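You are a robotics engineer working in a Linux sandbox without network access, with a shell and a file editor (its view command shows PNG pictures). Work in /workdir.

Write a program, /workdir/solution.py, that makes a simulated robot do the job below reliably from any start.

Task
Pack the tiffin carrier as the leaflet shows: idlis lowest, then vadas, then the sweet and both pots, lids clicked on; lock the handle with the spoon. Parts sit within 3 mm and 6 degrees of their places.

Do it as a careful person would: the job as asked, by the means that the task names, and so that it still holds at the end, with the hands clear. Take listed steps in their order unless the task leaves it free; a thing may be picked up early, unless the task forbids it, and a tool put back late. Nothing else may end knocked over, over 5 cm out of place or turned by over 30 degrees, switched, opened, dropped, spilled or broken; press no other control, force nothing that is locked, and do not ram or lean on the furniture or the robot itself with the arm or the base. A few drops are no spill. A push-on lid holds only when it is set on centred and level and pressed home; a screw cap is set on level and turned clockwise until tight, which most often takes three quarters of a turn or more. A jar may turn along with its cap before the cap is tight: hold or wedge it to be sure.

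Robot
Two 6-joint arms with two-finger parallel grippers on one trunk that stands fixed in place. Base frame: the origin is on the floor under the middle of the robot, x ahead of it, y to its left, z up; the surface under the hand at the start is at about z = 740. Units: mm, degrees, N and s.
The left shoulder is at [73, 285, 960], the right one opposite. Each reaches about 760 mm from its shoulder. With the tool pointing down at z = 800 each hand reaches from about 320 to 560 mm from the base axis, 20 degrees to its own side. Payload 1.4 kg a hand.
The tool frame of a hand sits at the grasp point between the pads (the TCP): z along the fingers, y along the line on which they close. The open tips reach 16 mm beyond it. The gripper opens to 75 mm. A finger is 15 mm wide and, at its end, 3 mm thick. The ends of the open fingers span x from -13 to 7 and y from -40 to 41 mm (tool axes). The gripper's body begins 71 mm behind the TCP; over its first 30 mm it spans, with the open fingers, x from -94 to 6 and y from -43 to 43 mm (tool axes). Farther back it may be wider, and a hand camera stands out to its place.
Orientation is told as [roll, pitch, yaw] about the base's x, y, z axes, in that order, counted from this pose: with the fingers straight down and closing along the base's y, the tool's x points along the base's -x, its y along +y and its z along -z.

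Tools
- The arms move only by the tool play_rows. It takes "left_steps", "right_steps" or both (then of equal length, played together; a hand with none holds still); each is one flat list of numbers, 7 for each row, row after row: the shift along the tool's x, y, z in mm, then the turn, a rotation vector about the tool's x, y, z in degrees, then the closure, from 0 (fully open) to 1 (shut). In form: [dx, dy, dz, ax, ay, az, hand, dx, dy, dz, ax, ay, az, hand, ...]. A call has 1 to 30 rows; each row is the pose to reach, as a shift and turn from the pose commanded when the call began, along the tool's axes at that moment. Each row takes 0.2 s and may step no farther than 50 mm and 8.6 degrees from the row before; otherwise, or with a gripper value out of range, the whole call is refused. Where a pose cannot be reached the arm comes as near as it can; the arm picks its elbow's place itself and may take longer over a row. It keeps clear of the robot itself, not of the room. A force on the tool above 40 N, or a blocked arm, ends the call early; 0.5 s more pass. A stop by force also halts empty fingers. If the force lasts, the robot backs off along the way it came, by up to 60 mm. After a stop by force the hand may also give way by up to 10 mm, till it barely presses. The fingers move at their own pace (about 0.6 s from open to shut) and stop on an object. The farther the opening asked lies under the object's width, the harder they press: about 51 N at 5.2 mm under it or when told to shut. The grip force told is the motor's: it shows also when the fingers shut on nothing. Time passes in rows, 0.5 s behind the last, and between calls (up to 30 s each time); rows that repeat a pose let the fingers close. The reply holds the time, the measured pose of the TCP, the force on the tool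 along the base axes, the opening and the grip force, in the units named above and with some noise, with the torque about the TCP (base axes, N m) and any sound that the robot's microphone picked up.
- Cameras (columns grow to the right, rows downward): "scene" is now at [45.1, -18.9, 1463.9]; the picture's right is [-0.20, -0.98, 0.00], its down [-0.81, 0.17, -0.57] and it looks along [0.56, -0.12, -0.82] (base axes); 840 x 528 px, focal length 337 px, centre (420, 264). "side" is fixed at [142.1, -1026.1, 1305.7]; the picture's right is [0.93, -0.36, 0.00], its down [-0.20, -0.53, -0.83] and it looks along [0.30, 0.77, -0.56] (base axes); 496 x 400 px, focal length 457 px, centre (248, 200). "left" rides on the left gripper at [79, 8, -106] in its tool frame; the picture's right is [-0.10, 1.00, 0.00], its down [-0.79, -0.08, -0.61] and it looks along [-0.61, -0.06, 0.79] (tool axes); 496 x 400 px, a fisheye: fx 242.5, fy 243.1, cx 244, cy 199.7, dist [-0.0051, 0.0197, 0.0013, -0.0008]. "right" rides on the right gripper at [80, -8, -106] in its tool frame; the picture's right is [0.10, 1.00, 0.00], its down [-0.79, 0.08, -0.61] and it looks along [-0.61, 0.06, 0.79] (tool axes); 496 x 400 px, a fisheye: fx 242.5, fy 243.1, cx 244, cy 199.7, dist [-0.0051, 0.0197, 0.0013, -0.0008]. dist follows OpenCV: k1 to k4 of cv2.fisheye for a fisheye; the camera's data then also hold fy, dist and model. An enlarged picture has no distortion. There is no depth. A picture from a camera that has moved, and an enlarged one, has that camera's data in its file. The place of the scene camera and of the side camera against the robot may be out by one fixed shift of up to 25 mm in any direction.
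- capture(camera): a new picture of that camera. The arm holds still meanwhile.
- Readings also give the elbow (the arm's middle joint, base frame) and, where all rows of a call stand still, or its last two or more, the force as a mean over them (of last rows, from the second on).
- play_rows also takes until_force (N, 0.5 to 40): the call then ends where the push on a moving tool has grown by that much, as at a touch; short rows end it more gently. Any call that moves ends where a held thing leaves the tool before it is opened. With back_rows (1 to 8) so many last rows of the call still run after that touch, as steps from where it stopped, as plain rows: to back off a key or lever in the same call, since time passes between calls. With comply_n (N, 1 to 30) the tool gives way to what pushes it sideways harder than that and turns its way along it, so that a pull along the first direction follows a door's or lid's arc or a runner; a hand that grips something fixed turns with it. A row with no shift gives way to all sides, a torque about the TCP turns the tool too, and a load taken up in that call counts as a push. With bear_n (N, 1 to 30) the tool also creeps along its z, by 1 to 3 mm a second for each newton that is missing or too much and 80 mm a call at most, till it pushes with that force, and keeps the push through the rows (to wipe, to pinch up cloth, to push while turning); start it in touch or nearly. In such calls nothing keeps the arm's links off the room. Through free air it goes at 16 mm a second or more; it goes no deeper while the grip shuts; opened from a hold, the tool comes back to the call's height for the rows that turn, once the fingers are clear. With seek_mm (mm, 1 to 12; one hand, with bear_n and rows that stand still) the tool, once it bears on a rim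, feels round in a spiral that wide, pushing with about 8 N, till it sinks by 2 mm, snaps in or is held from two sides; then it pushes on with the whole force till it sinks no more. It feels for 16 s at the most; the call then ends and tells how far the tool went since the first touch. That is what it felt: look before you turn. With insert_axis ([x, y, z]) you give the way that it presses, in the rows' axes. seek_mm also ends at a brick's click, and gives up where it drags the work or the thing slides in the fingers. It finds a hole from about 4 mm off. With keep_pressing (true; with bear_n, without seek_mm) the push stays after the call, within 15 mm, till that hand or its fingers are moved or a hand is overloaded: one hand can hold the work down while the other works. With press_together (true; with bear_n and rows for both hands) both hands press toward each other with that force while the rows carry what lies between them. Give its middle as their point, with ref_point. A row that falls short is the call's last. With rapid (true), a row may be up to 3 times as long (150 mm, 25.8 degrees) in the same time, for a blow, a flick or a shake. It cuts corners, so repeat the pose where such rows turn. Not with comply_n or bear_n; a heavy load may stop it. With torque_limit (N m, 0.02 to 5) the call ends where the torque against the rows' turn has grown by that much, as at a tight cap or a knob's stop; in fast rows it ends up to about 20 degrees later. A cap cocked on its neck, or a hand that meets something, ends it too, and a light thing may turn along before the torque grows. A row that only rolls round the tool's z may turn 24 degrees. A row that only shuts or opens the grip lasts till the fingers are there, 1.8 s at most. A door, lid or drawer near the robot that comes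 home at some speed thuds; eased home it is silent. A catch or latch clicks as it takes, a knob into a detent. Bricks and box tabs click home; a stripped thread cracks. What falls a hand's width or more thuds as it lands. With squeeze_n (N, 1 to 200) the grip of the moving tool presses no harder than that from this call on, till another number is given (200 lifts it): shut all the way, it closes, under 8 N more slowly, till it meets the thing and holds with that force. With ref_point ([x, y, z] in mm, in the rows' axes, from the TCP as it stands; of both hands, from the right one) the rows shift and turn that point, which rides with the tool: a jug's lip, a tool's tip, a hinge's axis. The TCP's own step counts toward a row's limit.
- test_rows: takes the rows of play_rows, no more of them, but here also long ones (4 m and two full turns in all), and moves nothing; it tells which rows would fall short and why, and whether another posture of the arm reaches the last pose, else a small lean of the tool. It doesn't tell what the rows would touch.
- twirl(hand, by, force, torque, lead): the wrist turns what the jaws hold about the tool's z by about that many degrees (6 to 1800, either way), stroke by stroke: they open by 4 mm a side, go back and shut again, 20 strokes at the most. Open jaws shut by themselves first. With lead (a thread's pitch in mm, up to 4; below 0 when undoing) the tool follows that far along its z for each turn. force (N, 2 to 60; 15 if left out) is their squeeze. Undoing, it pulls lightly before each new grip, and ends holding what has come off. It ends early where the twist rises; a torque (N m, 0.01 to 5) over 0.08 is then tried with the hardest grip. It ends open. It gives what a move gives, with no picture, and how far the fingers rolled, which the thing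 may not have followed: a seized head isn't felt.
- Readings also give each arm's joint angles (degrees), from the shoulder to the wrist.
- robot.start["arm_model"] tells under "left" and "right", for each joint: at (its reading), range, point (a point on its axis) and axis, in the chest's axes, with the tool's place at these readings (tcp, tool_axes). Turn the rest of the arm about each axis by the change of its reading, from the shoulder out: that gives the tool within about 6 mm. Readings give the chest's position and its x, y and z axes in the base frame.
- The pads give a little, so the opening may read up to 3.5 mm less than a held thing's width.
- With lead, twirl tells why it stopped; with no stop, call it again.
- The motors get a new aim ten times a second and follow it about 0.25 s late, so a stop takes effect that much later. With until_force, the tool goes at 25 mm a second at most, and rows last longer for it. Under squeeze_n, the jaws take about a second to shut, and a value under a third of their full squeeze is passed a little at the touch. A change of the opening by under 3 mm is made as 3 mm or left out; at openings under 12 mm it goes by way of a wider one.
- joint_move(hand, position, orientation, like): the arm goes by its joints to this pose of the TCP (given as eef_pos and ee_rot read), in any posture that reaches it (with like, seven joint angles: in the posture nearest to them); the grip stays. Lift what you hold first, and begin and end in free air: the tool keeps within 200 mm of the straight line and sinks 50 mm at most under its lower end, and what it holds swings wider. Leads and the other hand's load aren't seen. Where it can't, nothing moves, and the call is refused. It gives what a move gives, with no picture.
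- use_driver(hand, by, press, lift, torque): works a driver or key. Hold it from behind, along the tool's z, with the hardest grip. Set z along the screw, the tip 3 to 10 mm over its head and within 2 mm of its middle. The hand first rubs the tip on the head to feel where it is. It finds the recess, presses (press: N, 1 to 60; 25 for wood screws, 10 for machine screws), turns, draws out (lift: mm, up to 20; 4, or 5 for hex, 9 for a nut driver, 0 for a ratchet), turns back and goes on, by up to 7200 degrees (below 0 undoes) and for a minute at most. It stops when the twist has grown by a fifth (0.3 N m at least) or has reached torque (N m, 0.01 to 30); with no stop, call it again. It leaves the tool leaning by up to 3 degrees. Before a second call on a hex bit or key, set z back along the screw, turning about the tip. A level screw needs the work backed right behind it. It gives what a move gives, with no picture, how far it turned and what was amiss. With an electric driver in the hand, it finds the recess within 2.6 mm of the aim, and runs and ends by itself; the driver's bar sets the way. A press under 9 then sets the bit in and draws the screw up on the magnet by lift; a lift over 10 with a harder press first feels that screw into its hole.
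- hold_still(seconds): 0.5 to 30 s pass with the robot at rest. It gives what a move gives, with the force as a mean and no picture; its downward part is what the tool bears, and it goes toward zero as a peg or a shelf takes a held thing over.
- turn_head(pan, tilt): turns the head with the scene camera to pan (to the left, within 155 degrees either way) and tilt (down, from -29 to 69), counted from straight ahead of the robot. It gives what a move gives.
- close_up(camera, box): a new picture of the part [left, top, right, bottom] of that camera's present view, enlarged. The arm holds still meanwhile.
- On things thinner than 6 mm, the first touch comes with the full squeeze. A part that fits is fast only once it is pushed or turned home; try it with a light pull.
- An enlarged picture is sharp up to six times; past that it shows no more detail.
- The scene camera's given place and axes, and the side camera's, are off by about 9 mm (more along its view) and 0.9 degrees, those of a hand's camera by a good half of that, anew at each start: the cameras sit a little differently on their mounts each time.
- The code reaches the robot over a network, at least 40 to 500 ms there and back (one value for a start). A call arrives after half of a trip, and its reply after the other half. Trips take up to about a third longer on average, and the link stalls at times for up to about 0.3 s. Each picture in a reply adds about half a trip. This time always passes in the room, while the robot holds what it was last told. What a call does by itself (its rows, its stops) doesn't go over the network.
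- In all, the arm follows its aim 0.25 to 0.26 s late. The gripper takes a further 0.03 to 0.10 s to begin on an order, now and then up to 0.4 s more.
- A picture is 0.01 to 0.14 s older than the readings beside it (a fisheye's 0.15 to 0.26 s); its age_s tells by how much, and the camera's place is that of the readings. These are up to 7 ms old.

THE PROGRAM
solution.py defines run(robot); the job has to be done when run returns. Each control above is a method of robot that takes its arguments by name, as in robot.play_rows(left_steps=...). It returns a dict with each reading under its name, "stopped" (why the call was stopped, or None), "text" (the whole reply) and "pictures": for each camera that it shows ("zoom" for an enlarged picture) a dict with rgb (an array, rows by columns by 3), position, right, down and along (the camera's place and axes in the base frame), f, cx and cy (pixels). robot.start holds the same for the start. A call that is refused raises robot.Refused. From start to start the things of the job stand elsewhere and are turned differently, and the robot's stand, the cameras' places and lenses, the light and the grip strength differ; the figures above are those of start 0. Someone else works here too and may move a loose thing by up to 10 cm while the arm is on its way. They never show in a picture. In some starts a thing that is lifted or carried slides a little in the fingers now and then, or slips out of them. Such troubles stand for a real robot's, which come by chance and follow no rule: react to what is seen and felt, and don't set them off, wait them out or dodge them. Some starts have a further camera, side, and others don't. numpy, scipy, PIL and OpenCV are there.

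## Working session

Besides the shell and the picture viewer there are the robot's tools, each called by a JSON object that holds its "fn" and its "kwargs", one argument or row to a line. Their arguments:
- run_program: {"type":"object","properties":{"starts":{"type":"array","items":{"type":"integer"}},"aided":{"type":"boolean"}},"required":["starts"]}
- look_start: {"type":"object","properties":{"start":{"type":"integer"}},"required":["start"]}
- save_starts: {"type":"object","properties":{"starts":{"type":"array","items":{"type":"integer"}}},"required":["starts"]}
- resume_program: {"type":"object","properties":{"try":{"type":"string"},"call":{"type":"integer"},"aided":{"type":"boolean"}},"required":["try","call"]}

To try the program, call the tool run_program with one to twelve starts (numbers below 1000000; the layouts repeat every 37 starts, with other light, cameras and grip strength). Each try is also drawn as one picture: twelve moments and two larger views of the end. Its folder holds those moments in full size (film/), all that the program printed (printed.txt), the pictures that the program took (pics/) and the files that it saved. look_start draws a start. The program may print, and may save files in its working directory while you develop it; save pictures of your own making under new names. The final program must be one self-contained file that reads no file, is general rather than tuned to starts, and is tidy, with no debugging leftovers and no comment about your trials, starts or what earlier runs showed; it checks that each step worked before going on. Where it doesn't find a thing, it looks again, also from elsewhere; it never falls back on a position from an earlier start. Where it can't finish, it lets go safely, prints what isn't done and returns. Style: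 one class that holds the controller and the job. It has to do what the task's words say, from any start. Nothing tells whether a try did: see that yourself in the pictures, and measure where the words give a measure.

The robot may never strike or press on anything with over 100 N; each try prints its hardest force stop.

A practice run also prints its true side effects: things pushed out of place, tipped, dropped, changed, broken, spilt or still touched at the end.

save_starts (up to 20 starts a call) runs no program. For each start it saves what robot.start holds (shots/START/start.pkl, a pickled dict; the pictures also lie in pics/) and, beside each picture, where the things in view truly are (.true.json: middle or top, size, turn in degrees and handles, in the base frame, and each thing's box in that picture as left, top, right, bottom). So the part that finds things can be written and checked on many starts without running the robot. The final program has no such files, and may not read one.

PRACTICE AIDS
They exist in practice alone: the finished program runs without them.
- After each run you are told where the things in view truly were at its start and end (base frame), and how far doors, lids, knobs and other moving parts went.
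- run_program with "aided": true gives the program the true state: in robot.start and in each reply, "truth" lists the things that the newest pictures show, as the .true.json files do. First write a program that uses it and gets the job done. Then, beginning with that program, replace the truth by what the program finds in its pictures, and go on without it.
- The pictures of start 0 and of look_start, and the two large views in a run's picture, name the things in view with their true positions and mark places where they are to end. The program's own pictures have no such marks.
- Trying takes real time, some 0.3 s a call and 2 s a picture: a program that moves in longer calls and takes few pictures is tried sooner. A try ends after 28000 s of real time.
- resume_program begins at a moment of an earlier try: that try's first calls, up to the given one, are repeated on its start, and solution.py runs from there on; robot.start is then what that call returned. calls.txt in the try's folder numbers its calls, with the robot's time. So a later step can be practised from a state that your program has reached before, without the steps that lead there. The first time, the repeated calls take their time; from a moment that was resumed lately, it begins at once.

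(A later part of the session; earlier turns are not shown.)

```bash
cd /workdir; cat src/i_carry.py
```

```text
    # ------------------------------------------------------------ choosing grips and places

    def hover(self, thing, grip):
        """How far above a grip the fingertips are well clear of the thing."""
        return min(thing.shape.height, 60 + grip[2, 3]) - moved(grip, [0, 0, 15])[2] + 24

    def opening(self, thing):
        """How wide the fingers go round a thing; in a tin there is little room."""
        return thing.shape.width + 7 if thing.parent is not None and thing.shape.pinch else thing.shape.opening

    def best_of(self, hand, thing, grip, poses, points, rises, gap):
        """Of these poses of a thing, the one in which a grip has most room: that room and the pose."""
        best = (-5.0, None)
        for T in sorted(poses, key=lambda T: abs(wrap(heading(-(T @ grip)[:, 0]) - heading(T[:3, 3] - SHOULDER[hand])))):
            own = moved(T, thing.shape.skin[::3]) if thing.shape.height > 45 else None
            room = self.room_along(hand, [raised(T @ grip, rises[0])], gap, points, own, best[0])
            if room > best[0]:
                room = min(room, self.room_along(hand, [raised(T @ grip, rise) for rise in rises[1:]], gap, points,
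                                                 None, best[0]))
            if room > best[0]:
                best = (room, T)
            if room > 14:
                break
        return best

    def ways_to_take(self, thing, ways, at=None):
        """Rates hands and grips for a thing as it lies, or as it would lie at another pose."""
        at = thing.pose if at is None else at
        points, rated = self.things_skin([thing], at[:3, 3]), []
        for way in ways:
            rise = self.hover(thing, way.grip)
            room, T = self.best_of(way.hand, thing, way.grip, [at @ S for S in turns_of(thing.shape)],
                                   points, (0, rise, rise / 2), self.opening(thing))
            if T is not None:
                rated.append(SimpleNamespace(**{**vars(way), "take_room": room, "symmetry": inverse(at) @ T}))
        return rated

    def ways_to_put(self, thing, ways, place, rise):
        """Rates hands and grips for setting a thing down at a place, coming from this high above; the best first."""
        points, rated = self.things_skin([thing], place[:3, 3]), []
        for way in ways:
            room, T = self.best_of(way.hand, thing, way.grip, [place @ S for S in turns_of(thing.shape)],
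                                   points, (0, rise, rise / 3, 2 * rise / 3), thing.shape.width + 6)
            if T is not None:
                rated.append(SimpleNamespace(**{**vars(way), "put_room": room, "place": T}))
        return sorted(rated, key=lambda way: -way.put_room)

    def tuned(self, thing, way, rise):
        """Searches round a way of setting down a round thing for the turn, lean and pad point with most room."""
        pinch, place, points = thing.shape.pinch, way.place, self.things_skin([thing], way.place[:3, 3])
        here = np.r_[0, to_polar(way.grip)[4:], 0]
        low, high = [-40, -10, -pinch.side, -pinch.play], [40, 50, pinch.side, pinch.play]
        for scale in (1, 1, 1, 0.5, 0.5):
            for trial in np.unique(np.clip(here + scale * np.array(list(product(
                    (-5, 0, 5), (-4, 0, 4), (-2, 0, 2), (-2, 0, 2)))), low, high), axis=0):
                T, grip = place @ pose(yaw=trial[0]), pinch.grip(*trial[1:])
                room = self.room_along(way.hand, [raised(T @ grip, rise * share) for share in (0, 1, 0.33, 0.67)],
                                       thing.shape.width + 6, points, floor=way.put_room + 0.1)
                if room > way.put_room + 0.1:
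                    here, way = trial, SimpleNamespace(hand=way.hand, grip=grip, place=T, put_room=room)
        return way

    @staticmethod
    def merit(way):
        """Room counts most; then an upright hand, whose camera sees more."""
        return (min(way.take_room, 8) + min(way.put_room, 12) + 0.1 * min(way.take_room, way.put_room, 20)
                - 0.03 * abs(lean(way.grip) - 160))

    @staticmethod
    def all_ways(grips, hands=HANDS):
        return [SimpleNamespace(hand=hand, grip=grip) for hand in hands for grip in grips]

    def keep_free(self):
        """Circles on the table that must stay free round the frame: its own, and that of the leaning hand."""
        spot = self.frame_place
        return [] if spot is None else [(spot[:3, 3], 66.0), (moved(spot, [0, -135, 0]), 35.0)]

    def spots(self, thing):
        """Free places on the table for a thing, those with most room round them and nearest to it first."""
        shape, space = thing.shape, self.view.space([other for other in self.things if other is not thing])
        spine = np.outer(np.linspace(-1, 1, 7), [shape.footprint[:, 0].max() - shape.breadth, 0, 0])
        zones, options = [] if thing is self.frame else self.keep_free(), []
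        for x, y in product(range(240, 660, 20), range(-600, 440, 20)):
            for yaw in range(0, shape.period or 1, 30) if space([x, y])[0] > shape.breadth + 14 else ():
                T = pose((x, y, TABLE), yaw=yaw)
                room = min([space(moved(T, spine)).min()] + [
                    np.linalg.norm((moved(T, spine) - centre)[:, :2], axis=1).min() - radius
                    for centre, radius in zones]) - shape.breadth
                if room > 14:
                    options.append((min(room, 45) - 0.08 * np.linalg.norm(T[:3, 3] - thing.position), T))
        return [T for _, T in sorted(options, key=lambda option: -option[0])]

    def way_to_table(self, thing, ways, wanted=()):
        """One of these ways, with a free spot to put the thing from which one of the wanted ways can take it."""
        for spot in self.spots(thing):
            if wanted and not any(way.take_room > 8 for way in self.ways_to_take(thing, wanted[:4], spot)):
                continue
            way = max(self.ways_to_put(thing, ways, spot, 40), key=self.merit, default=None)
            if way is not None and way.put_room > 8:
                return way
        raise Trouble(f"no free spot for the {thing.kind}")

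    def move_aside(self, thing, wanted=()):
        """Moves a thing to a free spot, from which one of the wanted ways can take it."""
        ways = sorted(self.ways_to_take(thing, self.all_ways(thing.shape.grips)), key=lambda way: -way.take_room)
        if not ways or ways[0].take_room < 3:
            self.pull_nearer(thing)
            return
        ways = [way for way in ways if way.take_room >= min(10, 0.7 * ways[0].take_room)]
        way = self.way_to_table(thing, ways[::1 + len(ways) // 10], wanted)
        if self.take(thing, way):
            self.put_on_table(way.hand, way.place)

    def fetch(self, thing, place, rise, hands=HANDS, grips=None):
        """Takes a thing up in a grip that suits its place, by way of the table if need be.

        Returns the hand, and the turn against its place with which the thing is to be set down.
        """
        for _ in range(7):
            spot = place()
            ways = self.ways_to_put(thing, self.all_ways(grips or thing.shape.grips, hands), spot, rise)
            if ways and thing.shape.pinch and ways[0].put_room < 9:
                firsts = ways[:2] + [way for way in ways[2:] if way.hand != ways[0].hand][:2] + ways[2:8:3]
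                ways = sorted(ways + [self.tuned(thing, way, rise) for way in firsts], key=lambda way: -way.put_room)
            if not ways or ways[0].put_room < 1:
                raise Trouble(f"no grip suits the {thing.kind}'s place")
            ways = [way for way in ways if way.put_room >= min(9, 0.75 * ways[0].put_room)]
            way = max(self.ways_to_take(thing, ways), key=self.merit, default=None)
            if way is None or way.take_room < (3 if thing.parent is None else 1):
                self.move_aside(thing, ways)
            elif self.take(thing, way):
                return way.hand, inverse(spot) @ way.place
        raise Trouble(f"could not take up the {thing.kind}")

    # ------------------------------------------------------------ taking and putting

    def shut_on(self, hand, thing):
        """Shuts the fingers on a thing; returns whether they hold it."""
        arm, shape = self.arms[hand], thing.shape
        if shape.squeeze > SOFT:
            self.set_gap(hand, 0, squeeze_n=shape.squeeze)
            return shape.least_gap < arm.gap < shape.width + 5
        # A squeeze limit is passed at the touch; an opening just under the food's width is not.
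        for under in np.arange(1.2, 8, 0.8):
            self.set_gap(hand, shape.width - under, squeeze_n=200)
            if self.reply[hand + "_finger_force"] > 1.6:
                return arm.gap < shape.width + 2
            self.set_gap(hand, shape.width + 3.5)
        return False

    def grasp(self, thing, way):
        """Grips a thing; returns False, knowing anew where it lies, if that did not work."""
        hand, arm = way.hand, self.arms[way.hand]
        self.make_way(hand)
        self.world.rename(thing, way.symmetry)
        planned, rise = thing.pose @ way.grip, self.hover(thing, way.grip)
        self.set_gap(hand, self.opening(thing))
        self.travel(hand, raised(planned, rise))
        for height in (rise, min(rise, 20)):
            if not self.look_at(hand, thing) and thing.parent is None and height == rise:
                self.find_again(thing)
                return False
            if strayed(thing.pose @ way.grip, planned) > 14:
                return False
            if self.miss(hand, raised(thing.pose @ way.grip, height)) > 6:
                self.reach(hand, raised(thing.pose @ way.grip, height), 2)
            if height == rise:
                self.reach(hand, raised(thing.pose @ way.grip, min(rise, 20)), 2)
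        self.reach(hand, thing.pose @ way.grip, 1.0 if thing.shape.pinch else 1.4, step=5)
        if not self.shut_on(hand, thing):
            self.set_gap(hand, self.opening(thing))
            self.glide(hand, raised(arm.pose, rise))
            self.world.loosen(thing, [6, 6, 0.2, 0.1, 0.1, 6])
            return False
        self.world.attach(thing, arm)
        self.held[hand] = thing
        self.world.loosen(thing, [1.2, 1.2, 0.6, 1.5, 1.5, 1.5])
        self.world.constrain(arm, thing, way.grip, [self.FREE, 0.5] + [self.FREE] * 4)
        return True

    def take(self, thing, way):
        if not self.grasp(thing, way):
            return False
        self.lift_clear(way.hand)
        self.look_at_load(way.hand)
        return True

    def lift_clear(self, hand):
        """Draws the hand straight up; a load between the uprights until it is above what it was set on."""
        arm, load, height = self.arms[hand], self.held[hand], 30.0
        if load not in (None, self.frame) and np.linalg.norm((load.position - self.frame.position)[:2]) < 60:
            top = TABLE + UPRIGHT_TOP if load.shape.radius > 50 else self.tins[-1].position[2] + TIN_HEIGHT
            height = max(top + 15 - load.position[2], 5)
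        self.glide(hand, raised(arm.pose, height), step=6)

    def look_at_load(self, hand):
        """Measures how a thing sits in the fingers, unless the camera has a tin's rim edge-on."""
        thing = self.held[hand]
        if thing.kind != "tin" or lean(thing.local) > 143:
            self.world.loosen(thing, [0.5] * 6)
            self.look_at(hand, thing)

    def tool_for(self, hand, place):
        """Where the tool has to be for its load to be at a place."""
        return place @ inverse(self.held[hand].local)

    def release(self, hand, rise, extra=6.0):
        """Opens the fingers a little and draws the hand straight up."""
        arm, width = self.arms[hand], self.held[hand].shape.width
        self.let_go(hand)
        self.set_gap(hand, max(arm.gap, width) + extra)
        start = arm.pose
        self.play(hand, [raised(start, height) for height in np.r_[2:13:3, 18:rise:8, rise]])

    def put_on_table(self, hand, place):
        thing = self.held[hand]
        self.travel(hand, raised(self.tool_for(hand, place), 35))
        self.look_at_load(hand)
        self.reach(hand, raised(self.tool_for(hand, place), 7), within=2)
        self.glide(hand, raised(self.tool_for(hand, place), -2.5), step=2)
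        self.release(hand, self.hover(thing, inverse(thing.local)), 14)
        self.world.loosen(thing, [2, 2, 3, 3, 3, 2])
        self.stand(thing)
        if not self.look_at(hand, thing):
            self.find_again(thing)

    def pull_nearer(self, thing):
        """Drags a tin by the inside of its rim, or the lid by its top, toward the nearer shoulder."""
        if thing.kind not in ("tin", "lid") or thing.parent is not None:
            raise Trouble(f"the {thing.kind} is out of reach")
        hand = min(HANDS, key=lambda hand: np.linalg.norm(thing.position - SHOULDER[hand]))
        radius, height, pad, press = (54, TIN_HEIGHT, (6.5, 0), 0) if thing.kind == "tin" else (40, 7.5, (6.5, 15), 6)
        outward, points = heading(thing.position - SHOULDER[hand]), self.things_skin([thing], thing.position)
        space = self.view.space([other for other in self.things if other is not thing])
        touch = lambda way, tilt: grip(thing.position + radius * way + height * UP, pad, outward, tilt)
        options = []
        for off, length, tilt in product(range(-45, 46, 15), (30, 50, 70, 90), (40, 44, 48, 52, 56)):
            way = -along(outward + off)
            if space(thing.position + np.outer(np.linspace(10, length, 8), way)).min() > thing.shape.breadth + 5:
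                stroke = [raised(touch(way, tilt), 35)] + [shifted(touch(way, tilt), far * way) for far in (0, length / 2, length)]
                room = self.room_along(hand, stroke, 0, points)
                if room > 2:
                    options.append((length * np.cos(off * DEG) + 3 * min(room, 12) - 0.2 * abs(off), way, length, tilt))
        if not options:
            raise Trouble(f"the {thing.kind} is out of reach")
        _, way, length, tilt = max(options, key=lambda option: option[0])
        self.make_way(hand)
        self.set_gap(hand, 0, squeeze_n=10)
        planned = touch(way, tilt)
        self.travel(hand, raised(planned, 35))
        if not self.look_at(hand, thing):
            self.find_again(thing)
        elif strayed(touch(way, tilt), planned) < 14:
            self.reach(hand, raised(touch(way, tilt), 20), within=3)
            start = raised(touch(way, tilt), -press)
            self.reach(hand, start, within=press + 2, step=4, tries=3)
            self.glide(hand, shifted(start, length * way), step=5)
            self.glide(hand, raised(shifted(start, (length - 3) * way), 45))
            self.world.rename(thing, pose(inverse(thing.pose)[:3, :3] @ (length * way)))
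            self.world.loosen(thing, [8, 8, 0, 0, 0, 3])
            if not self.look_at(hand, thing):
                self.find_again(thing)
```

```bash
cd /workdir; sed -n 1,260p src/j_job.py
```

```text
    # ------------------------------------------------------------ the job: frame and tins

    def choose(self, kind):
        """The thing that the present step is about: the nearest one of its kind, and the same on a new attempt."""
        if self.current is None:
            self.current = min(self.loose(kind), key=lambda thing: np.linalg.norm(thing.position - self.frame.position))
        return self.current

    def in_way(self, spaces):
        """How far each thing is from being in the way of the work at the frame's place."""
        (centre, radius), (side, side_radius) = self.keep_free()
        return {thing: min(space(centre)[0] - radius, space(side)[0] - side_radius if thing.shape.height > 26 else self.FREE)
                for thing, space in spaces.items()}

    def spaces(self):
        return {thing: self.view.space([thing], edge=False) for thing in self.things if thing is not self.frame}

    def choose_frame_place(self):
        """Where both arms can work on the frame, with few things in the way."""
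        duties = [("left", grip(BACK + [0, 0, height], (2, 13), 90, 30)) for height in (20, 130)]
        duties += [("right", grip(np.array([20, -53, 262]), (-8, -7), 200, 30))]
        duties += [("right", grip(np.array([x, 0, SPOON_SEAT]), (4, 14), 180, 38)) for x in (75, 230)]
        spaces, edge, options = self.spaces(), self.view.space([]), []
        for x, y, yaw in product(range(380, 581, 10), range(-180, 121, 10), (-12, 0, 12, 24, 34)):
            spot = self.frame_place = pose((x, y, TABLE), yaw=heading([x, y] - SHOULDER["left"][:2]) - 90 + yaw)
            if edge(spot[:3, 3])[0] < 80:
                continue
            gaps = self.in_way(spaces)
            in_way = [thing for thing, gap in gaps.items() if gap < 12]
            if any(not thing.shape.grips or thing.kind in ("idli", "vada") for thing in in_way):
                continue
            margin = min(joint_margin(self.joints(hand, spot @ T)) for hand, T in duties)
            room = min(gap for gap in gaps.values() if gap >= 12)
            if margin > 5 and self.clearance("right", spot @ duties[-1][1], 14, np.zeros((0, 3))) > 20:
                options.append((0.7 * min(margin, 24) + 0.2 * min(room, 40) - 5 * len(in_way) - 0.1 * abs(yaw), spot))
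        if not options:
            raise Trouble("no place for the frame within reach of both arms")
        self.frame_place = max(options, key=lambda option: option[0])[1]

    def set_up_frame(self):
        self.current = self.frame
        self.choose_frame_place()
        spot = self.frame_place
        for _ in range(10):
            gaps = self.in_way(self.spaces())
            thing = min((thing for thing in gaps if thing.shape.grips), key=gaps.get)
            if gaps[thing] < 9:
                self.move_aside(thing)
                continue
            hand, turned = self.fetch(self.frame, lambda: spot, 30)
            self.put_on_table(hand, spot @ turned)
            if np.linalg.norm(self.frame.position - spot[:3, 3]) < 10:
                self.world.rename(self.frame, turned)
                return
        raise Trouble("could not set the frame in its place")

    def lower(self, hand, place, heights, watch, within=0.7):
        """Lowers a load in stages toward its place, lining it up anew at each; returns False if it is held up."""
        for height in heights:
            goal = lambda: raised(self.tool_for(hand, place()), height)
            if self.miss(hand, goal()) > 5 and not self.feel(hand, goal()):
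                return False
            for _ in range(3):
                self.world.loosen(self.held[hand], [0.3] * 6)
                watch()
                miss = self.miss(hand, goal())
                self.reach(hand, goal(), within, step=3)
                if miss < 2.5:
                    break
        return True

    def seat(self, hand, place, depth=3.0):
        """Sets the load down from just above its place; returns how far above that it came to rest."""
        goal = self.tool_for(hand, place)
        self.glide(hand, raised(goal, -depth), step=1.5)
        self.note("seat", self.arms[hand].position - goal[:3, 3])
        return self.arms[hand].position[2] - goal[2, 3]

    def nudged(self):
        """Allows for the frame having slid a little under a touch."""
        self.world.loosen(self.frame, [1.2, 1.2, 0, 0, 0, 0.8])

    def watcher(self, cameras, things, centre, half):
        """A function that measures things from these cameras round a point of the frame; the first must be seen."""
        def watch():
            seen = [thing for camera in cameras for thing in self.look(camera, things, moved(self.frame.pose, centre), half)]
            if things[0] not in seen:
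                raise Trouble(f"the {things[0].kind} is not where it was")
        return watch

    def leave_on_frame(self, hand, turned, rise, extra):
        """Lets go of a part of the carrier, which from now on goes with the frame."""
        thing = self.held[hand]
        self.release(hand, rise, extra)
        self.world.attach(thing, self.frame)
        self.world.rename(thing, turned)
        self.world.loosen(thing, [1, 1, 2, 1.5, 1.5, 1])
        self.nudged()

    def confirm_seat(self, thing, seen, height):
        """Checks that a part was seen lying level in the middle of the frame at this height."""
        off = to_vector(pose(-height * UP) @ thing.local)
        self.note(thing.kind, "off", off)
        if thing not in seen or np.abs(off[:3]).max() > 2.8 or lean(thing.local) > 2.5:
            raise Trouble(f"the {thing.kind} is not seated")
        self.rest_on(thing, self.frame, height)

    def stack_tin(self, level):
        tin, frame = self.choose("tin"), self.frame
        floor = BASE_FLOOR + level * TIN_PITCH
        over = UPRIGHT_TOP - floor
        upright_grips = [grip for grip in tin.shape.grips if lean(grip) > 147]
        hand, turned = self.fetch(tin, lambda: raised(frame.pose, floor), over + 20, grips=upright_grips)
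        place = lambda: raised(frame.pose, floor) @ turned

        def watch():
            self.look(hand, [tin, frame])
            if frame not in self.look(hand, [tin, frame] + self.tins[-1:], moved(tin.pose, 10 * UP), 105) and \
                    tin.position[2] > TABLE + UPRIGHT_TOP and not self.look_at("scene", frame):
                raise Trouble("the frame is not where it was")

        self.travel(hand, raised(self.tool_for(hand, place()), over + 20))
        for _ in range(3):
            if self.lower(hand, place, (over + 18, over + 5, over - 22), watch) and \
                    self.lower(hand, place, (10,), watch, within=1.2):
                break
            self.lift_clear(hand)
            self.nudged()
            self.world.loosen(tin, [2] * 6)
        else:
            raise Trouble("the tin does not go down the uprights")
        self.seat(hand, place())
        self.leave_on_frame(hand, turned, 50, 14)
        self.confirm_seat(tin, self.inspect(hand, tin, [frame]), floor)
        self.buried |= set(self.contents() if self.tins else ())
        self.tins.append(tin)

    def inspect(self, hand, top, others):
        """Looks down on the topmost part and on other things; returns those that were found."""
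        centre = moved(top.pose, 0.5 * top.shape.height * UP)
        azimuth = heading(centre - SHOULDER[hand])
        self.travel(hand, self.viewpoint(hand, centre, [aimed(azimuth, tilt)[:, 2] for tilt in (6, 16, 26)], (180, 220, 260)))
        return self.look(hand, [top] + others, centre, 85)

    # ------------------------------------------------------------ the job: what goes into the tins

    def contents(self):
        return [thing for thing in self.things if thing.parent is self.tins[-1]]

    def set_in(self, thing, support, spot, hands=HANDS):
        """Sets a thing down in the topmost tin, at a spot of that tin or of a pot in it; returns the hand."""
        tin = self.tins[-1]
        over = tin.position[2] + TIN_HEIGHT - moved(support.pose, spot)[2]
        hand, turned = self.fetch(thing, lambda: support.pose @ pose(spot), over + 15, hands)
        place = lambda: support.pose @ pose(spot) @ turned
        self.travel(hand, raised(self.tool_for(hand, place()), over + 12))
        watch = self.watcher([hand], [tin, thing] + self.contents(), tin.local[:3, 3] + 45 * UP, 85)
        if not self.lower(hand, place, (over + 10, 18), watch):
            raise Trouble(f"something is in the way of the {thing.kind}")
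        self.reach(hand, raised(self.tool_for(hand, place()), 5), 0.7, step=3)
        self.seat(hand, place(), 1.0)
        self.release(hand, over + 8)
        self.world.attach(thing, tin)
        self.world.loosen(thing, [1.5, 1.5, 2, 3, 3, 1])
        if support is tin:
            self.rest_on(thing, tin, TIN_FLOOR)
        self.nudged()
        return hand

    def check_tin(self, hand, thing):
        """Measures all that lies in the topmost tin; this thing must be among it."""
        for piece in self.contents():
            self.world.loosen(piece, [1, 1, 0, 0, 0, 0])
        others = [thing] + [piece for piece in self.contents() if piece is not thing]
        if thing not in self.inspect(hand, self.tins[-1], others):
            self.fallen = hand, thing
            raise Trouble(f"the {thing.kind} does not lie in the tin as it should")

    def pusher(self, piece, way, yaw, tilt, side):
        """The pose in which the shut fingertips touch a round piece so as to push it this way."""
        R, shape = aimed(yaw, tilt, side), piece.shape
        tips = FINGERTIPS @ R.T
        lift = 7 - tips[:, 2].min()
        rings = shape.skin[::32]
        ahead = tips @ way + np.interp(tips[:, 2] + lift, rings[:, 2], rings[:, 0], right=-self.FREE)
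        touch = tips[ahead > ahead.max() - 0.4].mean(0)
        touch += way * (ahead.max() - touch @ way)
        return pose(piece.position + [-touch[0], -touch[1], lift], R)

    def push(self, hand, piece, spot):
        """Slides a piece toward a spot of its tin with the shut fingers, a long way only in part; False if there is no room."""
        tin = self.tins[-1]
        aim = lambda: (moved(tin.pose, spot) - piece.position) * [1, 1, 0]
        way, length = unit(aim()), np.linalg.norm(aim())
        length = length if length < 12 else 0.7 * length
        points, best = self.things_skin([piece], piece.position), (0.0, None)
        for facing, tilts in ((180, (36, 41, 46)), (0, (20, 35, 45)), (90, (0, 20, 35)), (-90, (0, 20, 35))):
            for off, tilt, side in product((0, -10, 10, -20, 20), tilts, (0, -7, 7)):
                angles = heading(way) + facing + off, tilt, side
                T = self.pusher(piece, way, *angles)
                stroke = [shifted(T, way * length), shifted(T, -3 * way), raised(T, 25), raised(T, 55)]
                room = min(self.room_along(hand, stroke, 0, points, floor=best[0]), 8) - 0.03 * abs(off)
                best = max(best, (room, angles), key=lambda option: option[0])
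        self.note("push", aim(), best[0], np.array(best[1] or 0.0) - [heading(way), 0, 0])
        if best[0] < 0.5:
            return False
        start = lambda: shifted(self.pusher(piece, way, *best[1]), -3 * way)
        self.set_gap(hand, 0, squeeze_n=10)
        self.travel(hand, raised(start(), 55))
        self.look(hand, [tin], moved(tin.pose, 45 * UP), 85)
        self.reach(hand, raised(start(), 20), 1.0)
        self.look(hand, [tin, piece], moved(tin.pose, 35 * UP), 80)
        self.reach(hand, start(), 0.8, step=3)
        end = shifted(start(), (3 + length) * way)
        self.glide(hand, end, step=1.5)
        self.settle(hand, end, 0.7, 2)
        back = shifted(end, -3 * way)
        self.play(hand, [raised(back, height) for height in (0, 3, 8, 16, 28, 40, 52)])
        self.world.rename(piece, pose(inverse(piece.pose)[:3, :3] @ (length * way)))
        self.world.loosen(piece, np.array([1, 1, 0, 0, 0, 0]) * (1 + 0.15 * length))
        self.nudged()
        return True

    def put_piece(self, kind, spot, start=None):
        """Puts a piece at its spot of the topmost tin.

        Beside the front spots the fingers have no room round a cake: it is set down at start and pushed on.
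        """
        piece, tin = self.choose(kind), self.tins[-1]
        hands = ("left",) if kind in ("idli", "vada") else HANDS
        hand = hands[0] if piece.parent is tin else self.set_in(piece, tin, spot if start is None else start, hands)
        for attempt in range(7):
            self.check_tin(hand, piece)
            off = np.linalg.norm((piece.local[:3, 3] - spot)[:2])
            self.note(kind, "off", piece.local[:3, 3] - spot)
            if off < 1.5 + 0.12 * attempt:
                return
            if not self.push(hand, piece, spot):
                if off < 2.2:
                    return
                hand = self.set_in(piece, tin, spot if start is None else start, hands)
        if off > 2.8:
            raise Trouble(f"the {kind} is not at its place")

    def press(self, cap):
        """Presses a pot's lid straight down with the shut fingers; returns the hand and whether it clicked."""
        top = lambda: moved(cap.pose, cap.shape.height * UP)
        points = self.things_skin([cap], cap.position)

        def rated(hand, yaw, tilt):
            T = grip(top(), (4 if tilt else 0.5, 15), yaw, tilt)
            return min(self.room_along(hand, [raised(T, -5), raised(T, 40)], 0, points), 12) - 0.3 * tilt

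        hand, yaw, tilt = max(product(HANDS, range(0, 360, 15), (0, 8, 16, 24, 32)), key=lambda option: rated(*option))
        arm, touch = self.arms[hand], lambda: grip(top(), (4 if tilt else 0.5, 15), yaw, tilt)
        self.make_way(hand)
        self.set_gap(hand, 0, squeeze_n=30)
        self.travel(hand, raised(touch(), 40))
        self.look(hand, [self.tins[-1], cap], top(), 80)
```

```bash
cd /workdir; sed -n 260,480p src/j_job.py; cat dev/debug.py dev/go.py dev/mock.py
```

```text
        self.look(hand, [self.tins[-1], cap], top(), 80)
        self.reach(hand, raised(touch(), 5), 1.0)
        self.glide(hand, raised(touch(), -1), step=1.5)
        self.play(hand, [arm.pose] * 14, bear_n=30, insert_axis=(-UP @ self.command[hand][:3, :3]).tolist())
        clicked = "click" in self.reply["text"]
        self.note("press", hand, tilt, (arm.position - touch()[:3, 3]), self.reply[hand + "_wrist_force"], self.reply["text"][-400:])
        self.glide(hand, raised(arm.pose, 40))
        self.nudged()
        return hand, clicked

    def cap_pot(self, spot):
        cap = self.choose("cap")
        pot = min((thing for thing in self.contents() if thing.kind == "pot"),
                  key=lambda pot: np.linalg.norm(pot.local[:3, 3] - spot))
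        for _ in range(3):
            self.check_tin(self.set_in(cap, pot, (CAP_SEAT + 3) * UP), cap)
            self.note("cap on pot", to_vector(inverse(pot.pose) @ cap.pose))
            hand, clicked = self.press(cap)
            self.world.loosen(cap, [1, 1, 3, 2, 2, 0])
            self.check_tin(hand, cap)
            self.note("cap on pot", to_vector(inverse(pot.pose) @ cap.pose))
            if clicked:
                return
        raise Trouble("a pot's lid does not click on")

    # ------------------------------------------------------------ the job: closing the carrier

    def put_lid(self):
        """The lid only just fits between the uprights: it goes down beside them and slides in."""
        lid, frame = self.choose("lid"), self.frame
        over = UPRIGHT_TOP - LID_SEAT
        hand, turned = self.fetch(lid, lambda: raised(frame.pose, LID_SEAT), over + 15)
        place = lambda aside=0.0: frame.pose @ pose((0, aside, LID_SEAT)) @ turned
        aside = 26 * np.sign(moved(inverse(frame.pose), SHOULDER[hand])[1])
        watch = self.watcher([hand, "scene"], [frame, self.tins[-1], lid], (LID_SEAT + 25) * UP, 100)
        self.travel(hand, raised(self.tool_for(hand, place(aside)), over + 15))
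        if not (self.lower(hand, partial(place, aside), (over + 12, 18), watch) and self.lower(hand, place, (14,), watch)):
            raise Trouble("the lid does not go between the uprights")
        self.seat(hand, place())
        self.leave_on_frame(hand, pose(), 45, 12)
        self.confirm_seat(lid, self.inspect(hand, lid, [frame]), LID_SEAT)
        self.buried |= set(self.contents())

    def watch_from_side(self, busy):
        """Sets the left camera where it sees the near upright's top from the side, clear of the right hand's poses."""
        centre = moved(self.frame.pose, [UPRIGHT_X - 15, 0, SPOON_SEAT])
        ways = [self.frame.pose[:3, :3] @ aimed(yaw, tilt)[:, 2] for yaw in (90, 75) for tilt in (52, 62)]
        avoid = np.vstack([moved(T, GRIPPER_SKIN) for T in busy])
        self.travel("left", self.viewpoint("left", centre, ways, (200, 240, 280), avoid))

    def put_handle(self):
        handle, frame = self.choose("handle"), self.frame
        over = UPRIGHT_TOP - HANDLE_SEAT
        hand, turned = self.fetch(handle, lambda: raised(frame.pose, HANDLE_SEAT), over + 15, ("right",))
        place = lambda: raised(frame.pose, HANDLE_SEAT) @ turned
        self.travel(hand, raised(self.tool_for(hand, place()), over + 15))
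        self.watch_from_side([self.tool_for(hand, place())])
        watch = self.watcher([hand, "left"], [frame, handle], [20, 0, UPRIGHT_TOP - 10], 100)
        for _ in range(4):
            if self.lower(hand, place, (over + 10, over + 3), watch, within=0.5) and self.lower(hand, place, (7,), watch, 1.2):
                break
            self.lift_clear(hand)
            self.nudged()
            self.world.loosen(handle, [2] * 6)
        else:
            raise Trouble("the handle does not go over the uprights")
        self.seat(hand, place())
        self.leave_on_frame(hand, turned, 40, 14)
        centre = moved(frame.pose, HANDLE_SEAT * UP)
        self.confirm_seat(handle, self.look("left", [frame, handle], centre, 100) + self.look(hand, [frame, handle]), HANDLE_SEAT)

    def spoon_at(self, tip, rise=0.0):
        """The spoon's pose on its way through the uprights, by the place of its tip along the frame."""
        return self.frame.pose @ pose((tip + SPOON_TIP, 0, SPOON_SEAT + rise), yaw=180)

    def thread_spoon(self):
        """Takes the spoon by its neck and threads it through both uprights, as far as the fingers let it."""
        spoon, frame, hand = self.choose("spoon"), self.frame, "right"
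        neck = [grip(np.array([SPOON_NECK + 8, 0, 3]), (4.5, 13.5), 0, tilt) for tilt in (34, 38)]
        self.fetch(spoon, lambda: self.spoon_at(UPRIGHT_X + 20), 20, (hand,), neck)
        self.travel(hand, self.tool_for(hand, self.spoon_at(UPRIGHT_X + 22, 8)))
        self.watch_from_side([self.tool_for(hand, self.spoon_at(tip)) for tip in (-70, 0, 80)])
        # Each stop lies just before or just behind something that the tip has to pass.
        stops = ((UPRIGHT_X + 16, 3), (UPRIGHT_X + 5, 1.2), (UPRIGHT_X - 8, 1.2), (34, 1), (-34, 1), (-UPRIGHT_X + 7, 1), (-UPRIGHT_X - 7, 1))
        for tip, rise in stops:
            watch = self.watcher(["left", "scene"], [frame, spoon], [(tip + UPRIGHT_X) / 2 + 15, 0, SPOON_SEAT - 10], 125)
            before = frame.position
            if not self.lower(hand, partial(self.spoon_at, tip, rise), (0,), watch, within=0.6):
                raise Trouble("the spoon does not go through the uprights")
            self.note("spoon", to_vector(inverse(self.spoon_at(tip)) @ spoon.pose), frame.position - before)
        self.leave_on_frame(hand, pose(), 30, 10)

    def push_spoon_home(self):
        spoon, hand = next(thing for thing in self.things if thing.kind == "spoon"), "right"
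        bowl = lambda: spoon.pose @ grip(np.array([-75, 0, 4]), (1, 9), 0, 36)
        watch = self.watcher(["left", "scene"], [spoon, self.frame], [40, 0, SPOON_SEAT - 10], 125)
        for _ in range(4):
            self.world.loosen(spoon, [1.5, 0.5, 0.5, 1, 0.5, 0.5])
            watch()
            short = spoon.local[0, 3] - SPOON_HOME
            self.note("spoon", to_vector(inverse(self.spoon_at(SPOON_HOME - SPOON_TIP)) @ spoon.pose))
            if abs(short) < 1.3:
                return
            self.set_gap(hand, 44)
            self.reach(hand, raised(bowl(), 25), 1.5)
            self.reach(hand, bowl(), 0.7, step=4)
            self.set_gap(hand, 0, squeeze_n=12)
            end = shifted(self.arms[hand].pose, -short * self.frame.pose[:3, 0])
            self.reach(hand, end, 0.6, step=1.5)
            self.set_gap(hand, 44)
            self.glide(hand, raised(end, 30))
            self.world.rename(spoon, pose((short, 0, 0)))
            self.nudged()
        raise Trouble("the spoon is not pushed home")

    # ------------------------------------------------------------ the job as a whole

    def note(self, *words):
        pass

    def get_ready(self):
        for hand in HANDS:
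            self.park(hand)
        self.find_all()

    def steps(self):
        """The job in the leaflet's order: what each step is called, and the step."""
        steps = [("finding the parts", self.get_ready),
                 ("checking the hands", lambda: [self.calibrate(hand) for hand in HANDS]),
                 ("the frame", self.set_up_frame)]
        for level, kind in enumerate(("idli", "vada")):
            steps += [(f"the tin for the {kind}s", partial(self.stack_tin, level)),
                      (f"the first {kind}", partial(self.put_piece, kind, FRONT_LEFT, np.array([-12.6, 15, TIN_FLOOR]))),
                      (f"the second {kind}", partial(self.put_piece, kind, FRONT_RIGHT, np.array([12.6, 15, TIN_FLOOR]))),
                      (f"the third {kind}", partial(self.put_piece, kind, BACK))]
        return steps + [
            ("the top tin", partial(self.stack_tin, 2)),
            ("the sweet", partial(self.put_piece, "laddoo", BACK)),
            ("the first pot", partial(self.put_piece, "pot", FRONT_LEFT)),
            ("the second pot", partial(self.put_piece, "pot", FRONT_RIGHT)),
            ("the first pot's lid", partial(self.cap_pot, FRONT_LEFT)),
            ("the second pot's lid", partial(self.cap_pot, FRONT_RIGHT)),
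            ("the carrier's lid", self.put_lid),
            ("the handle", self.put_handle),
            ("threading the spoon", self.thread_spoon),
            ("pushing the spoon home", self.push_spoon_home),
            ("clearing the hands", lambda: [self.park(hand) for hand in HANDS[::-1]])]

    def empty_hand(self, hand):
        """Draws a hand up from where it works and puts its load, if it has one, on a free spot of the table."""
        thing = self.held[hand]
        if self.arms[hand].position[2] < TABLE + 240:
            self.lift_clear(hand)
        if thing is not None:
            self.make_way(hand)
            way = SimpleNamespace(hand=hand, grip=inverse(thing.local), take_room=self.FREE)
            self.put_on_table(hand, self.way_to_table(thing, [way]).place)

    def find_fallen(self):
        """Looks for a thing that got away: in the topmost tin if it was over that, else on the table."""
        hand, thing = self.fallen
        if self.tins and np.linalg.norm((thing.position - self.frame.position)[:2]) < 70:
            top = self.tins[-1]
            spot = moved(inverse(top.pose), thing.position) * [1, 1, 0]
            heights = {"tin": [TIN_PITCH], "lid": [TIN_PITCH], "handle": [HANDLE_SEAT - top.local[2, 3]], "spoon": []}
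            for height in heights.get(thing.kind, [TIN_FLOOR, TIN_FLOOR + 20]):
                yaw = heading((inverse(top.pose) @ thing.pose)[:, 0])
                self.world.put(thing, pose(spot + height * UP, yaw=yaw), [12, 12, 5, 6, 6, 5], top)
                if thing in self.inspect(hand, top, [thing]):
                    self.world.attach(thing, top if thing.shape.radius < 50 else self.frame)
                    self.fallen = None
                    return
        self.world.attach(thing, None)
        self.find_again(thing)
        self.fallen = None

    def recover(self):
        """Gets both hands empty and clear, and finds out anew where things are."""
        for hand in HANDS:
            self.empty_hand(hand)
        if self.tins:
            self.find_stack()
        if self.fallen:
            self.find_fallen()
        if self.frame:
            self.survey([kind for kind, shape in SHAPES.items() if shape.grips and self.loose(kind)
                         and not (self.tins and kind == "frame")])

    def attempt(self, name, step):
        """Does a step, anew if it goes wrong; returns whether it is done."""
        self.current = None
        for tries in range(self.TRIES):
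            try:
                if tries:
                    self.recover()
                step()
                return True
            except (Trouble, self.robot.Refused) as trouble:
                print(f"{name}: {trouble}")
        return False

    def give_up(self):
        for hand in HANDS:
            for move in (self.empty_hand, self.park):
                try:
                    move(hand)
                except (Trouble, self.robot.Refused) as trouble:
                    print(f"clearing the {hand} hand: {trouble}")

    def pack(self):
        steps = self.steps()
        for done, (name, step) in enumerate(steps):
            if not self.attempt(name, step):
                self.give_up()
                print("Not done: " + ", ".join(name for name, _ in steps[done:]))
                return
        print("The tiffin carrier is packed and locked.")


def run(robot):
    TiffinPacker(robot).pack()
exec(open('/workdir/dev/core.py').read())
import traceback, builtins
_log=[None]
def print(*a,**k):
    if _log[0] is None: builtins.print(*a,**k)
    else: k.pop('file',None); k['flush']=True; builtins.print(*a,file=_log[0],**k)
_TI=Trouble.__init__
def _ti(s,*a):
    _TI(s,*a)
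    if _log[0] is not None: print('   TROUBLE',a[0],'@','/'.join(f.name for f in traceback.extract_stack()[-7:-1]))
Trouble.__init__=_ti
_match=match; LAST=[None,0]
def match(*a,**k):
    LAST[0]=_match(*a,**k); LAST[1]+=1; return LAST[0]
class Counter:
    """counts calls, keeps the newest truth"""
    def __init__(s,robot,n=0): s.r=robot; s.n=n; s.start=robot.start; s.Refused=robot.Refused; s.truth=robot.start.get('truth'); s.t=0; s.pics=0
    def __getattr__(s,name):
        f=getattr(s.r,name)
        def g(**k):
            s.n+=1
            r=f(**k)
            if r.get('truth'): s.truth=r['truth']
            s.t=r.get('time',s.t)
            if r.get('stopped'): print(f'   #{s.n} STOPPED {name}:',r['stopped'])
            for line in r.get('text','').split('\n'):
                if any(w in line.lower() for w in ('sound','click','thud','heard','left the','slip','slid')): print(f'   #{s.n} TEXT',line[:300])
            return r
        return g
def fmt(a,p=1): return '['+' '.join(f'{x:.{p}f}' for x in np.ravel(a))+']'
class Debug(TiffinPacker):
    def name(s,b):
        if b.kind is None: return 'fingers'
        return b.kind+str([t for t in s.things if t.kind==b.kind].index(b))
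    def picture(s,camera,*a,**k):
        lens=super().picture(camera,*a,**k); lens['n']=s.robot.n; lens['over']=np.clip(lens['rgb'].astype(float),0,255).astype(np.uint8).copy(); return lens
    def measure(s,camera,lens,body,shape,screens,*a,**k):
        LAST[0]=None; sp=np.sqrt(np.diag(s.world.spread(body,s.cameras[camera])))
        Tc=inverse(s.cameras[camera].pose)@body.pose; pr=s.world.spread(body,s.cameras[camera]); LAST[1]=0
        r=super().measure(camera,lens,body,shape,screens,*a,**k); f=r or LAST[0]
        if f is not None and body.kind:
            os.makedirs('dbg',exist_ok=True); fn=f"dbg/{lens['n']}.pkl"
            with open(fn,'ab') as fh:
                if fh.tell()==0: pickle.dump({**{k:v for k,v in lens.items() if k not in('rgb','image','over')},'png':cv2.imencode('.png',lens['rgb'])[1]},fh)
                pickle.dump(dict(kind=body.kind,T=Tc,prior=pr,screens=np.float32(screens),after=inverse(s.cameras[camera].pose)@body.pose,ok=r is not None,camera=camera),fh)
        if f is not None:
            print(f"      ~{lens['n']} {camera[0]} {s.name(body)} {'ok' if r else 'REJ'}{LAST[1]} sc {f.score:.2f} sh {f.line.share:.2f} su {f.surprise:.0f} ch {fmt(f.change)} pr {fmt(sp[:3])}")
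            if 'over' in lens:
                draw(lens['over'],f,r is not None); os.makedirs('dbg',exist_ok=True)
                Image.fromarray(lens['over']).save(f"dbg/{lens['n']}.jpg",quality=90)
        return r
    def note(s,*a):
        print(f'   #{s.robot.n} NOTE',*[fmt(x,2) if isinstance(x,np.ndarray) else (f'{x:.2f}' if isinstance(x,float) else x) for x in a],flush=True)
    def settle(s,hand,T,*a,**k):
        n=s.robot.n; m0=s.miss(hand,T); r=super().settle(hand,T,*a,**k)
        if s.robot.n>n: print(f'      #{s.robot.n} settle {hand} {m0:.1f}>{r:.1f} in {s.robot.n-n} off {fmt((T-s.arms[hand].pose)[:3,3])} F {fmt(s.reply[hand+"_wrist_force"])}')
        return r
    def set_gap(s,hand,gap,**o):
        super().set_gap(hand,gap,**o); print(f"      #{s.robot.n} gap {hand} {gap:.0f} {o} -> {s.arms[hand].gap} F {s.reply[hand+'_finger_force']}")
    def take(s,thing,way):
        P=to_polar(way.grip); print(f"  #{s.robot.n} TAKE {s.name(thing)} {way.hand} tilt {P[4]:.0f} side {P[5]:.0f} room {way.take_room:.0f}/{way.put_room:.0f} at {fmt(thing.position,0)}",flush=True)
        r=super().take(thing,way); print(f"  #{s.robot.n} taken {r}"+(f" in hand off {fmt(to_vector(inverse(inverse(way.grip))@thing.local))}" if r else ''),flush=True); return r
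    def travel(s,hand,goal):
        n=s.robot.n; super().travel(hand,goal); print(f"      #{s.robot.n} travel {hand} to {fmt(to_polar(shifted(goal,-SHOULDER[hand])),0)} miss {s.miss(hand,goal):.1f}")
    def report(s,rel=True):
        T=s.robot.truth or []
        f=[t for t in T if t['name']=='tiffin frame']
        for t in s.things:
            c=[x for x in T if KIND.get(x['name'])==t.kind]
            mid=moved(t.pose,[0,0,t.shape.height/2]); d=''
            if c:
                x=min(c,key=lambda x:np.linalg.norm(np.array(x['centre'])-mid)); e=mid-np.array(x['centre'])
                if np.linalg.norm(e)<60: d=fmt(e)+(f" yaw {wrap(heading(t.pose[:,0])-x['yaw'],min(t.shape.period,180)):.1f}" if t.shape.period else '')
            print('     ',s.name(t),fmt(t.position),f'{heading(t.pose[:,0]):.0f}',d)
        for h in HANDS: print('     ',h,'offsets',fmt(s.arms[h].errors[:6]),'shoulder',fmt(to_vector(s.arms[h].parent.local)-np.r_[SHOULDER[h],0,0,0]),'cam',fmt(to_vector(inverse(s.mounts[h])@s.cameras[h].local)))
    def in_frame(s):
        T=s.robot.truth or []; f=[t for t in T if t['name']=='tiffin frame']
        if not f: return
        yaw=heading(s.frame.pose[:,0]); yaw+=wrap(f[0]['yaw']-yaw,180)
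        F=inverse(pose(np.r_[f[0]['centre'][:2],TABLE],yaw=yaw))
        print('   TRUE in frame:',' '.join(f"{KIND.get(t['name'],t['name'])}{fmt(moved(F,t['centre']))}y{wrap(t['yaw']-yaw,180):.0f}t{t['tilt']:.0f}" for t in T if np.linalg.norm(moved(F,t['centre'])[:2])<70))
    def recover(s):
        s.nrec=getattr(s,'nrec',0)+1; print(f'  #{s.robot.n} RECOVER {s.nrec}'); pickle.dump((s.robot.n,-1,s),open(f'ckrec{s.nrec}.pkl','wb')); s.in_frame(); super().recover()
    def __getstate__(s):
        return {k:v for k,v in s.__dict__.items() if k not in ('robot','fields')}
def _body_state(s): return {k:v for k,v in s.__dict__.items() if k!='shape'}
def _body_set(s,d): s.__dict__.update(d); s.shape=SHAPES.get(s.kind)
Body.__getstate__=_body_state; Body.__setstate__=_body_set
import types
_mod=types.ModuleType('tiffin_dev'); sys.modules['tiffin_dev']=_mod
for _c in (Body,Arm,Estimate,PlanView,Debug): _c.__module__='tiffin_dev'; setattr(_mod,_c.__name__,_c)
def load(path,robot=None):
    n,k,J=pickle.load(open(path,'rb')); J.fields=DistanceField(FINGER,1.5),DistanceField(PALM+CAMERA_ARM,3.0)
    for a in ('frame_place','current','fallen'): J.__dict__.setdefault(a,None)
    if robot is not None: J.robot=Counter(robot,n)
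    return k,J
def debug_run(robot,resume=None,until=99,extra=None,tries=5):
    Debug.TRIES=tries
    _log[0]=open('log.txt','w')
    first,J=(0,Debug(Counter(robot))) if resume is None else load('/workdir/runs/'+resume,robot)
    t0=time.time()
    try:
        for k,(name,step) in enumerate(J.steps()):
            if k<first: continue
            pickle.dump((J.robot.n,k,J),open(f'ck{k}.pkl','wb'))
            if k>=until: break
            print(f'STEP {k} {name} call {J.robot.n} t {J.robot.t:.0f} real {time.time()-t0:.0f} cpu {time.process_time():.0f}',flush=True)
            if not J.attempt(name,step): raise RuntimeError('gave up at '+name)
            if k<2: J.report()
            else: J.in_frame()
        print(f'END call {J.robot.n} t {J.robot.t:.0f} real {time.time()-t0:.0f}')
        if extra: extra(J)
    except Exception as e:
        print(traceback.format_exc()); builtins.print('FAILED',repr(e)); pickle.dump((J.robot.n,-1,J),open('ckfail.pkl','wb'))
# usage: go.py [RUN K] [until=N] [extra=code file]
import sys,pickle,glob
a=[x for x in sys.argv[1:] if '=' not in x]; kw=dict(x.split('=') for x in sys.argv[1:] if '=' in x)
res=None
if a:
    d=glob.glob(f'/workdir/runs/{a[0]}*')[0].split('/')[-1]; res=f'{d}/ck{a[1]}.pkl'
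    import re
    for l in open(f'/workdir/runs/{d}/log.txt'):
        m=re.match(r'(STEP %s .*call|END call) (\d+)'%a[1],l)
        if m: print('resume',d,'call',m.group(2)); break
ex=open('/workdir/dev/'+kw['extra']).read() if 'extra' in kw else 'extra=None'
open('/workdir/solution.py','w').write(f"exec(open('/workdir/dev/debug.py').read())\n{ex}\ndef run(robot): debug_run(robot,{res!r},{kw.get('until',99)},extra,{kw.get('tries',5)})\n")
# perfect robot, no pictures: tests the planning alone
exec(open('/workdir/dev/core.py').read())
class Mock(TiffinPacker):
    def __init__(s,n,verbose):
        class R: start=pickle.load(open(f'/workdir/shots/{n}/start.pkl','rb'))
        super().__init__(R); s.n=n; s.v=verbose; s.log=[]; s.rows=0
    def play(s,hand,path,**o):
        q=s.joints(hand,path[-1]); s.rows+=len(path)
        m=min(joint_margin(s.joints(hand,T)) for T in path)
        if m<0: s.log.append(f'LIMIT{m:.0f}')
        s.arms[hand].read=q; s.lead[hand]*=0; s.arms[hand].correct(); return True
    def set_gap(s,hand,gap,**o): s.arms[hand].gap=max(gap,s.w if 'squeeze_n' in o else 0); s.w=0
    def look(s,c,things,*a,**k): return things
    def look_at(s,*a,**k): return True
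    def calibrate(s,h): pass
    def shut_on(s,hand,thing): s.arms[hand].gap=thing.shape.width; return True
    def press(s,cap):
        s.reply=dict(s.reply,text='click'); return super().press(cap)
    def take(s,thing,way):
        sg=s.set_gap
        def f(hand,gap,**o): s.w=thing.shape.width; sg(hand,gap,**o)
        s.set_gap=f; P=to_polar(way.grip)
        s.log.append(f"{thing.kind}:{way.hand[0]}{P[4]:.0f}/{P[5]:.0f}({way.take_room:.0f},{way.put_room:.0f})")
        r=super().take(thing,way); del s.set_gap; return r
    def pull_nearer(s,t): s.log.append('PULL'); super().pull_nearer(t)
    def seat(s,h,p,d=0): return super().seat(h,p,0)
    def put_on_table(s,hand,place): s.log.append(f'>[{place[0,3]:.0f},{place[1,3]:.0f},{heading(place[:,0]):.0f}]'); super().put_on_table(hand,place)
    def note(s,*a):
        if a[0]=='press': s.log.append(f'press{a[1][0]}{a[2]}')
        if a[0]=='push': s.log.append(f'p{a[2]:.0f}')
    def find_all(s):
        L,top=pickle.load(open(f'/workdir/dev/layout{s.n}.pkl','rb'))
        s.view=PlanView.__new__(PlanView); s.view.top=top
        for k,T in L: s.things.append(s.world.add(Body(T,kind=k),np.ones(6)*.1))
        s.frame=s.loose('frame')[0]
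if __name__=='__main__':
    import traceback
    for n in map(int,sys.argv[1:]):
        J=Mock(n,True); t0=time.time(); J.w=0
        try:
            for nm,st in J.steps(): J.current=None; st()
        except Trouble as e: J.log.append('TROUBLE '+str(e)+' @'+'/'.join(f.name for f in traceback.extract_tb(e.__traceback__)[2:]))
        print(n,f'{time.time()-t0:.0f}s rows',J.rows,' '.join(J.log),flush=True)
```

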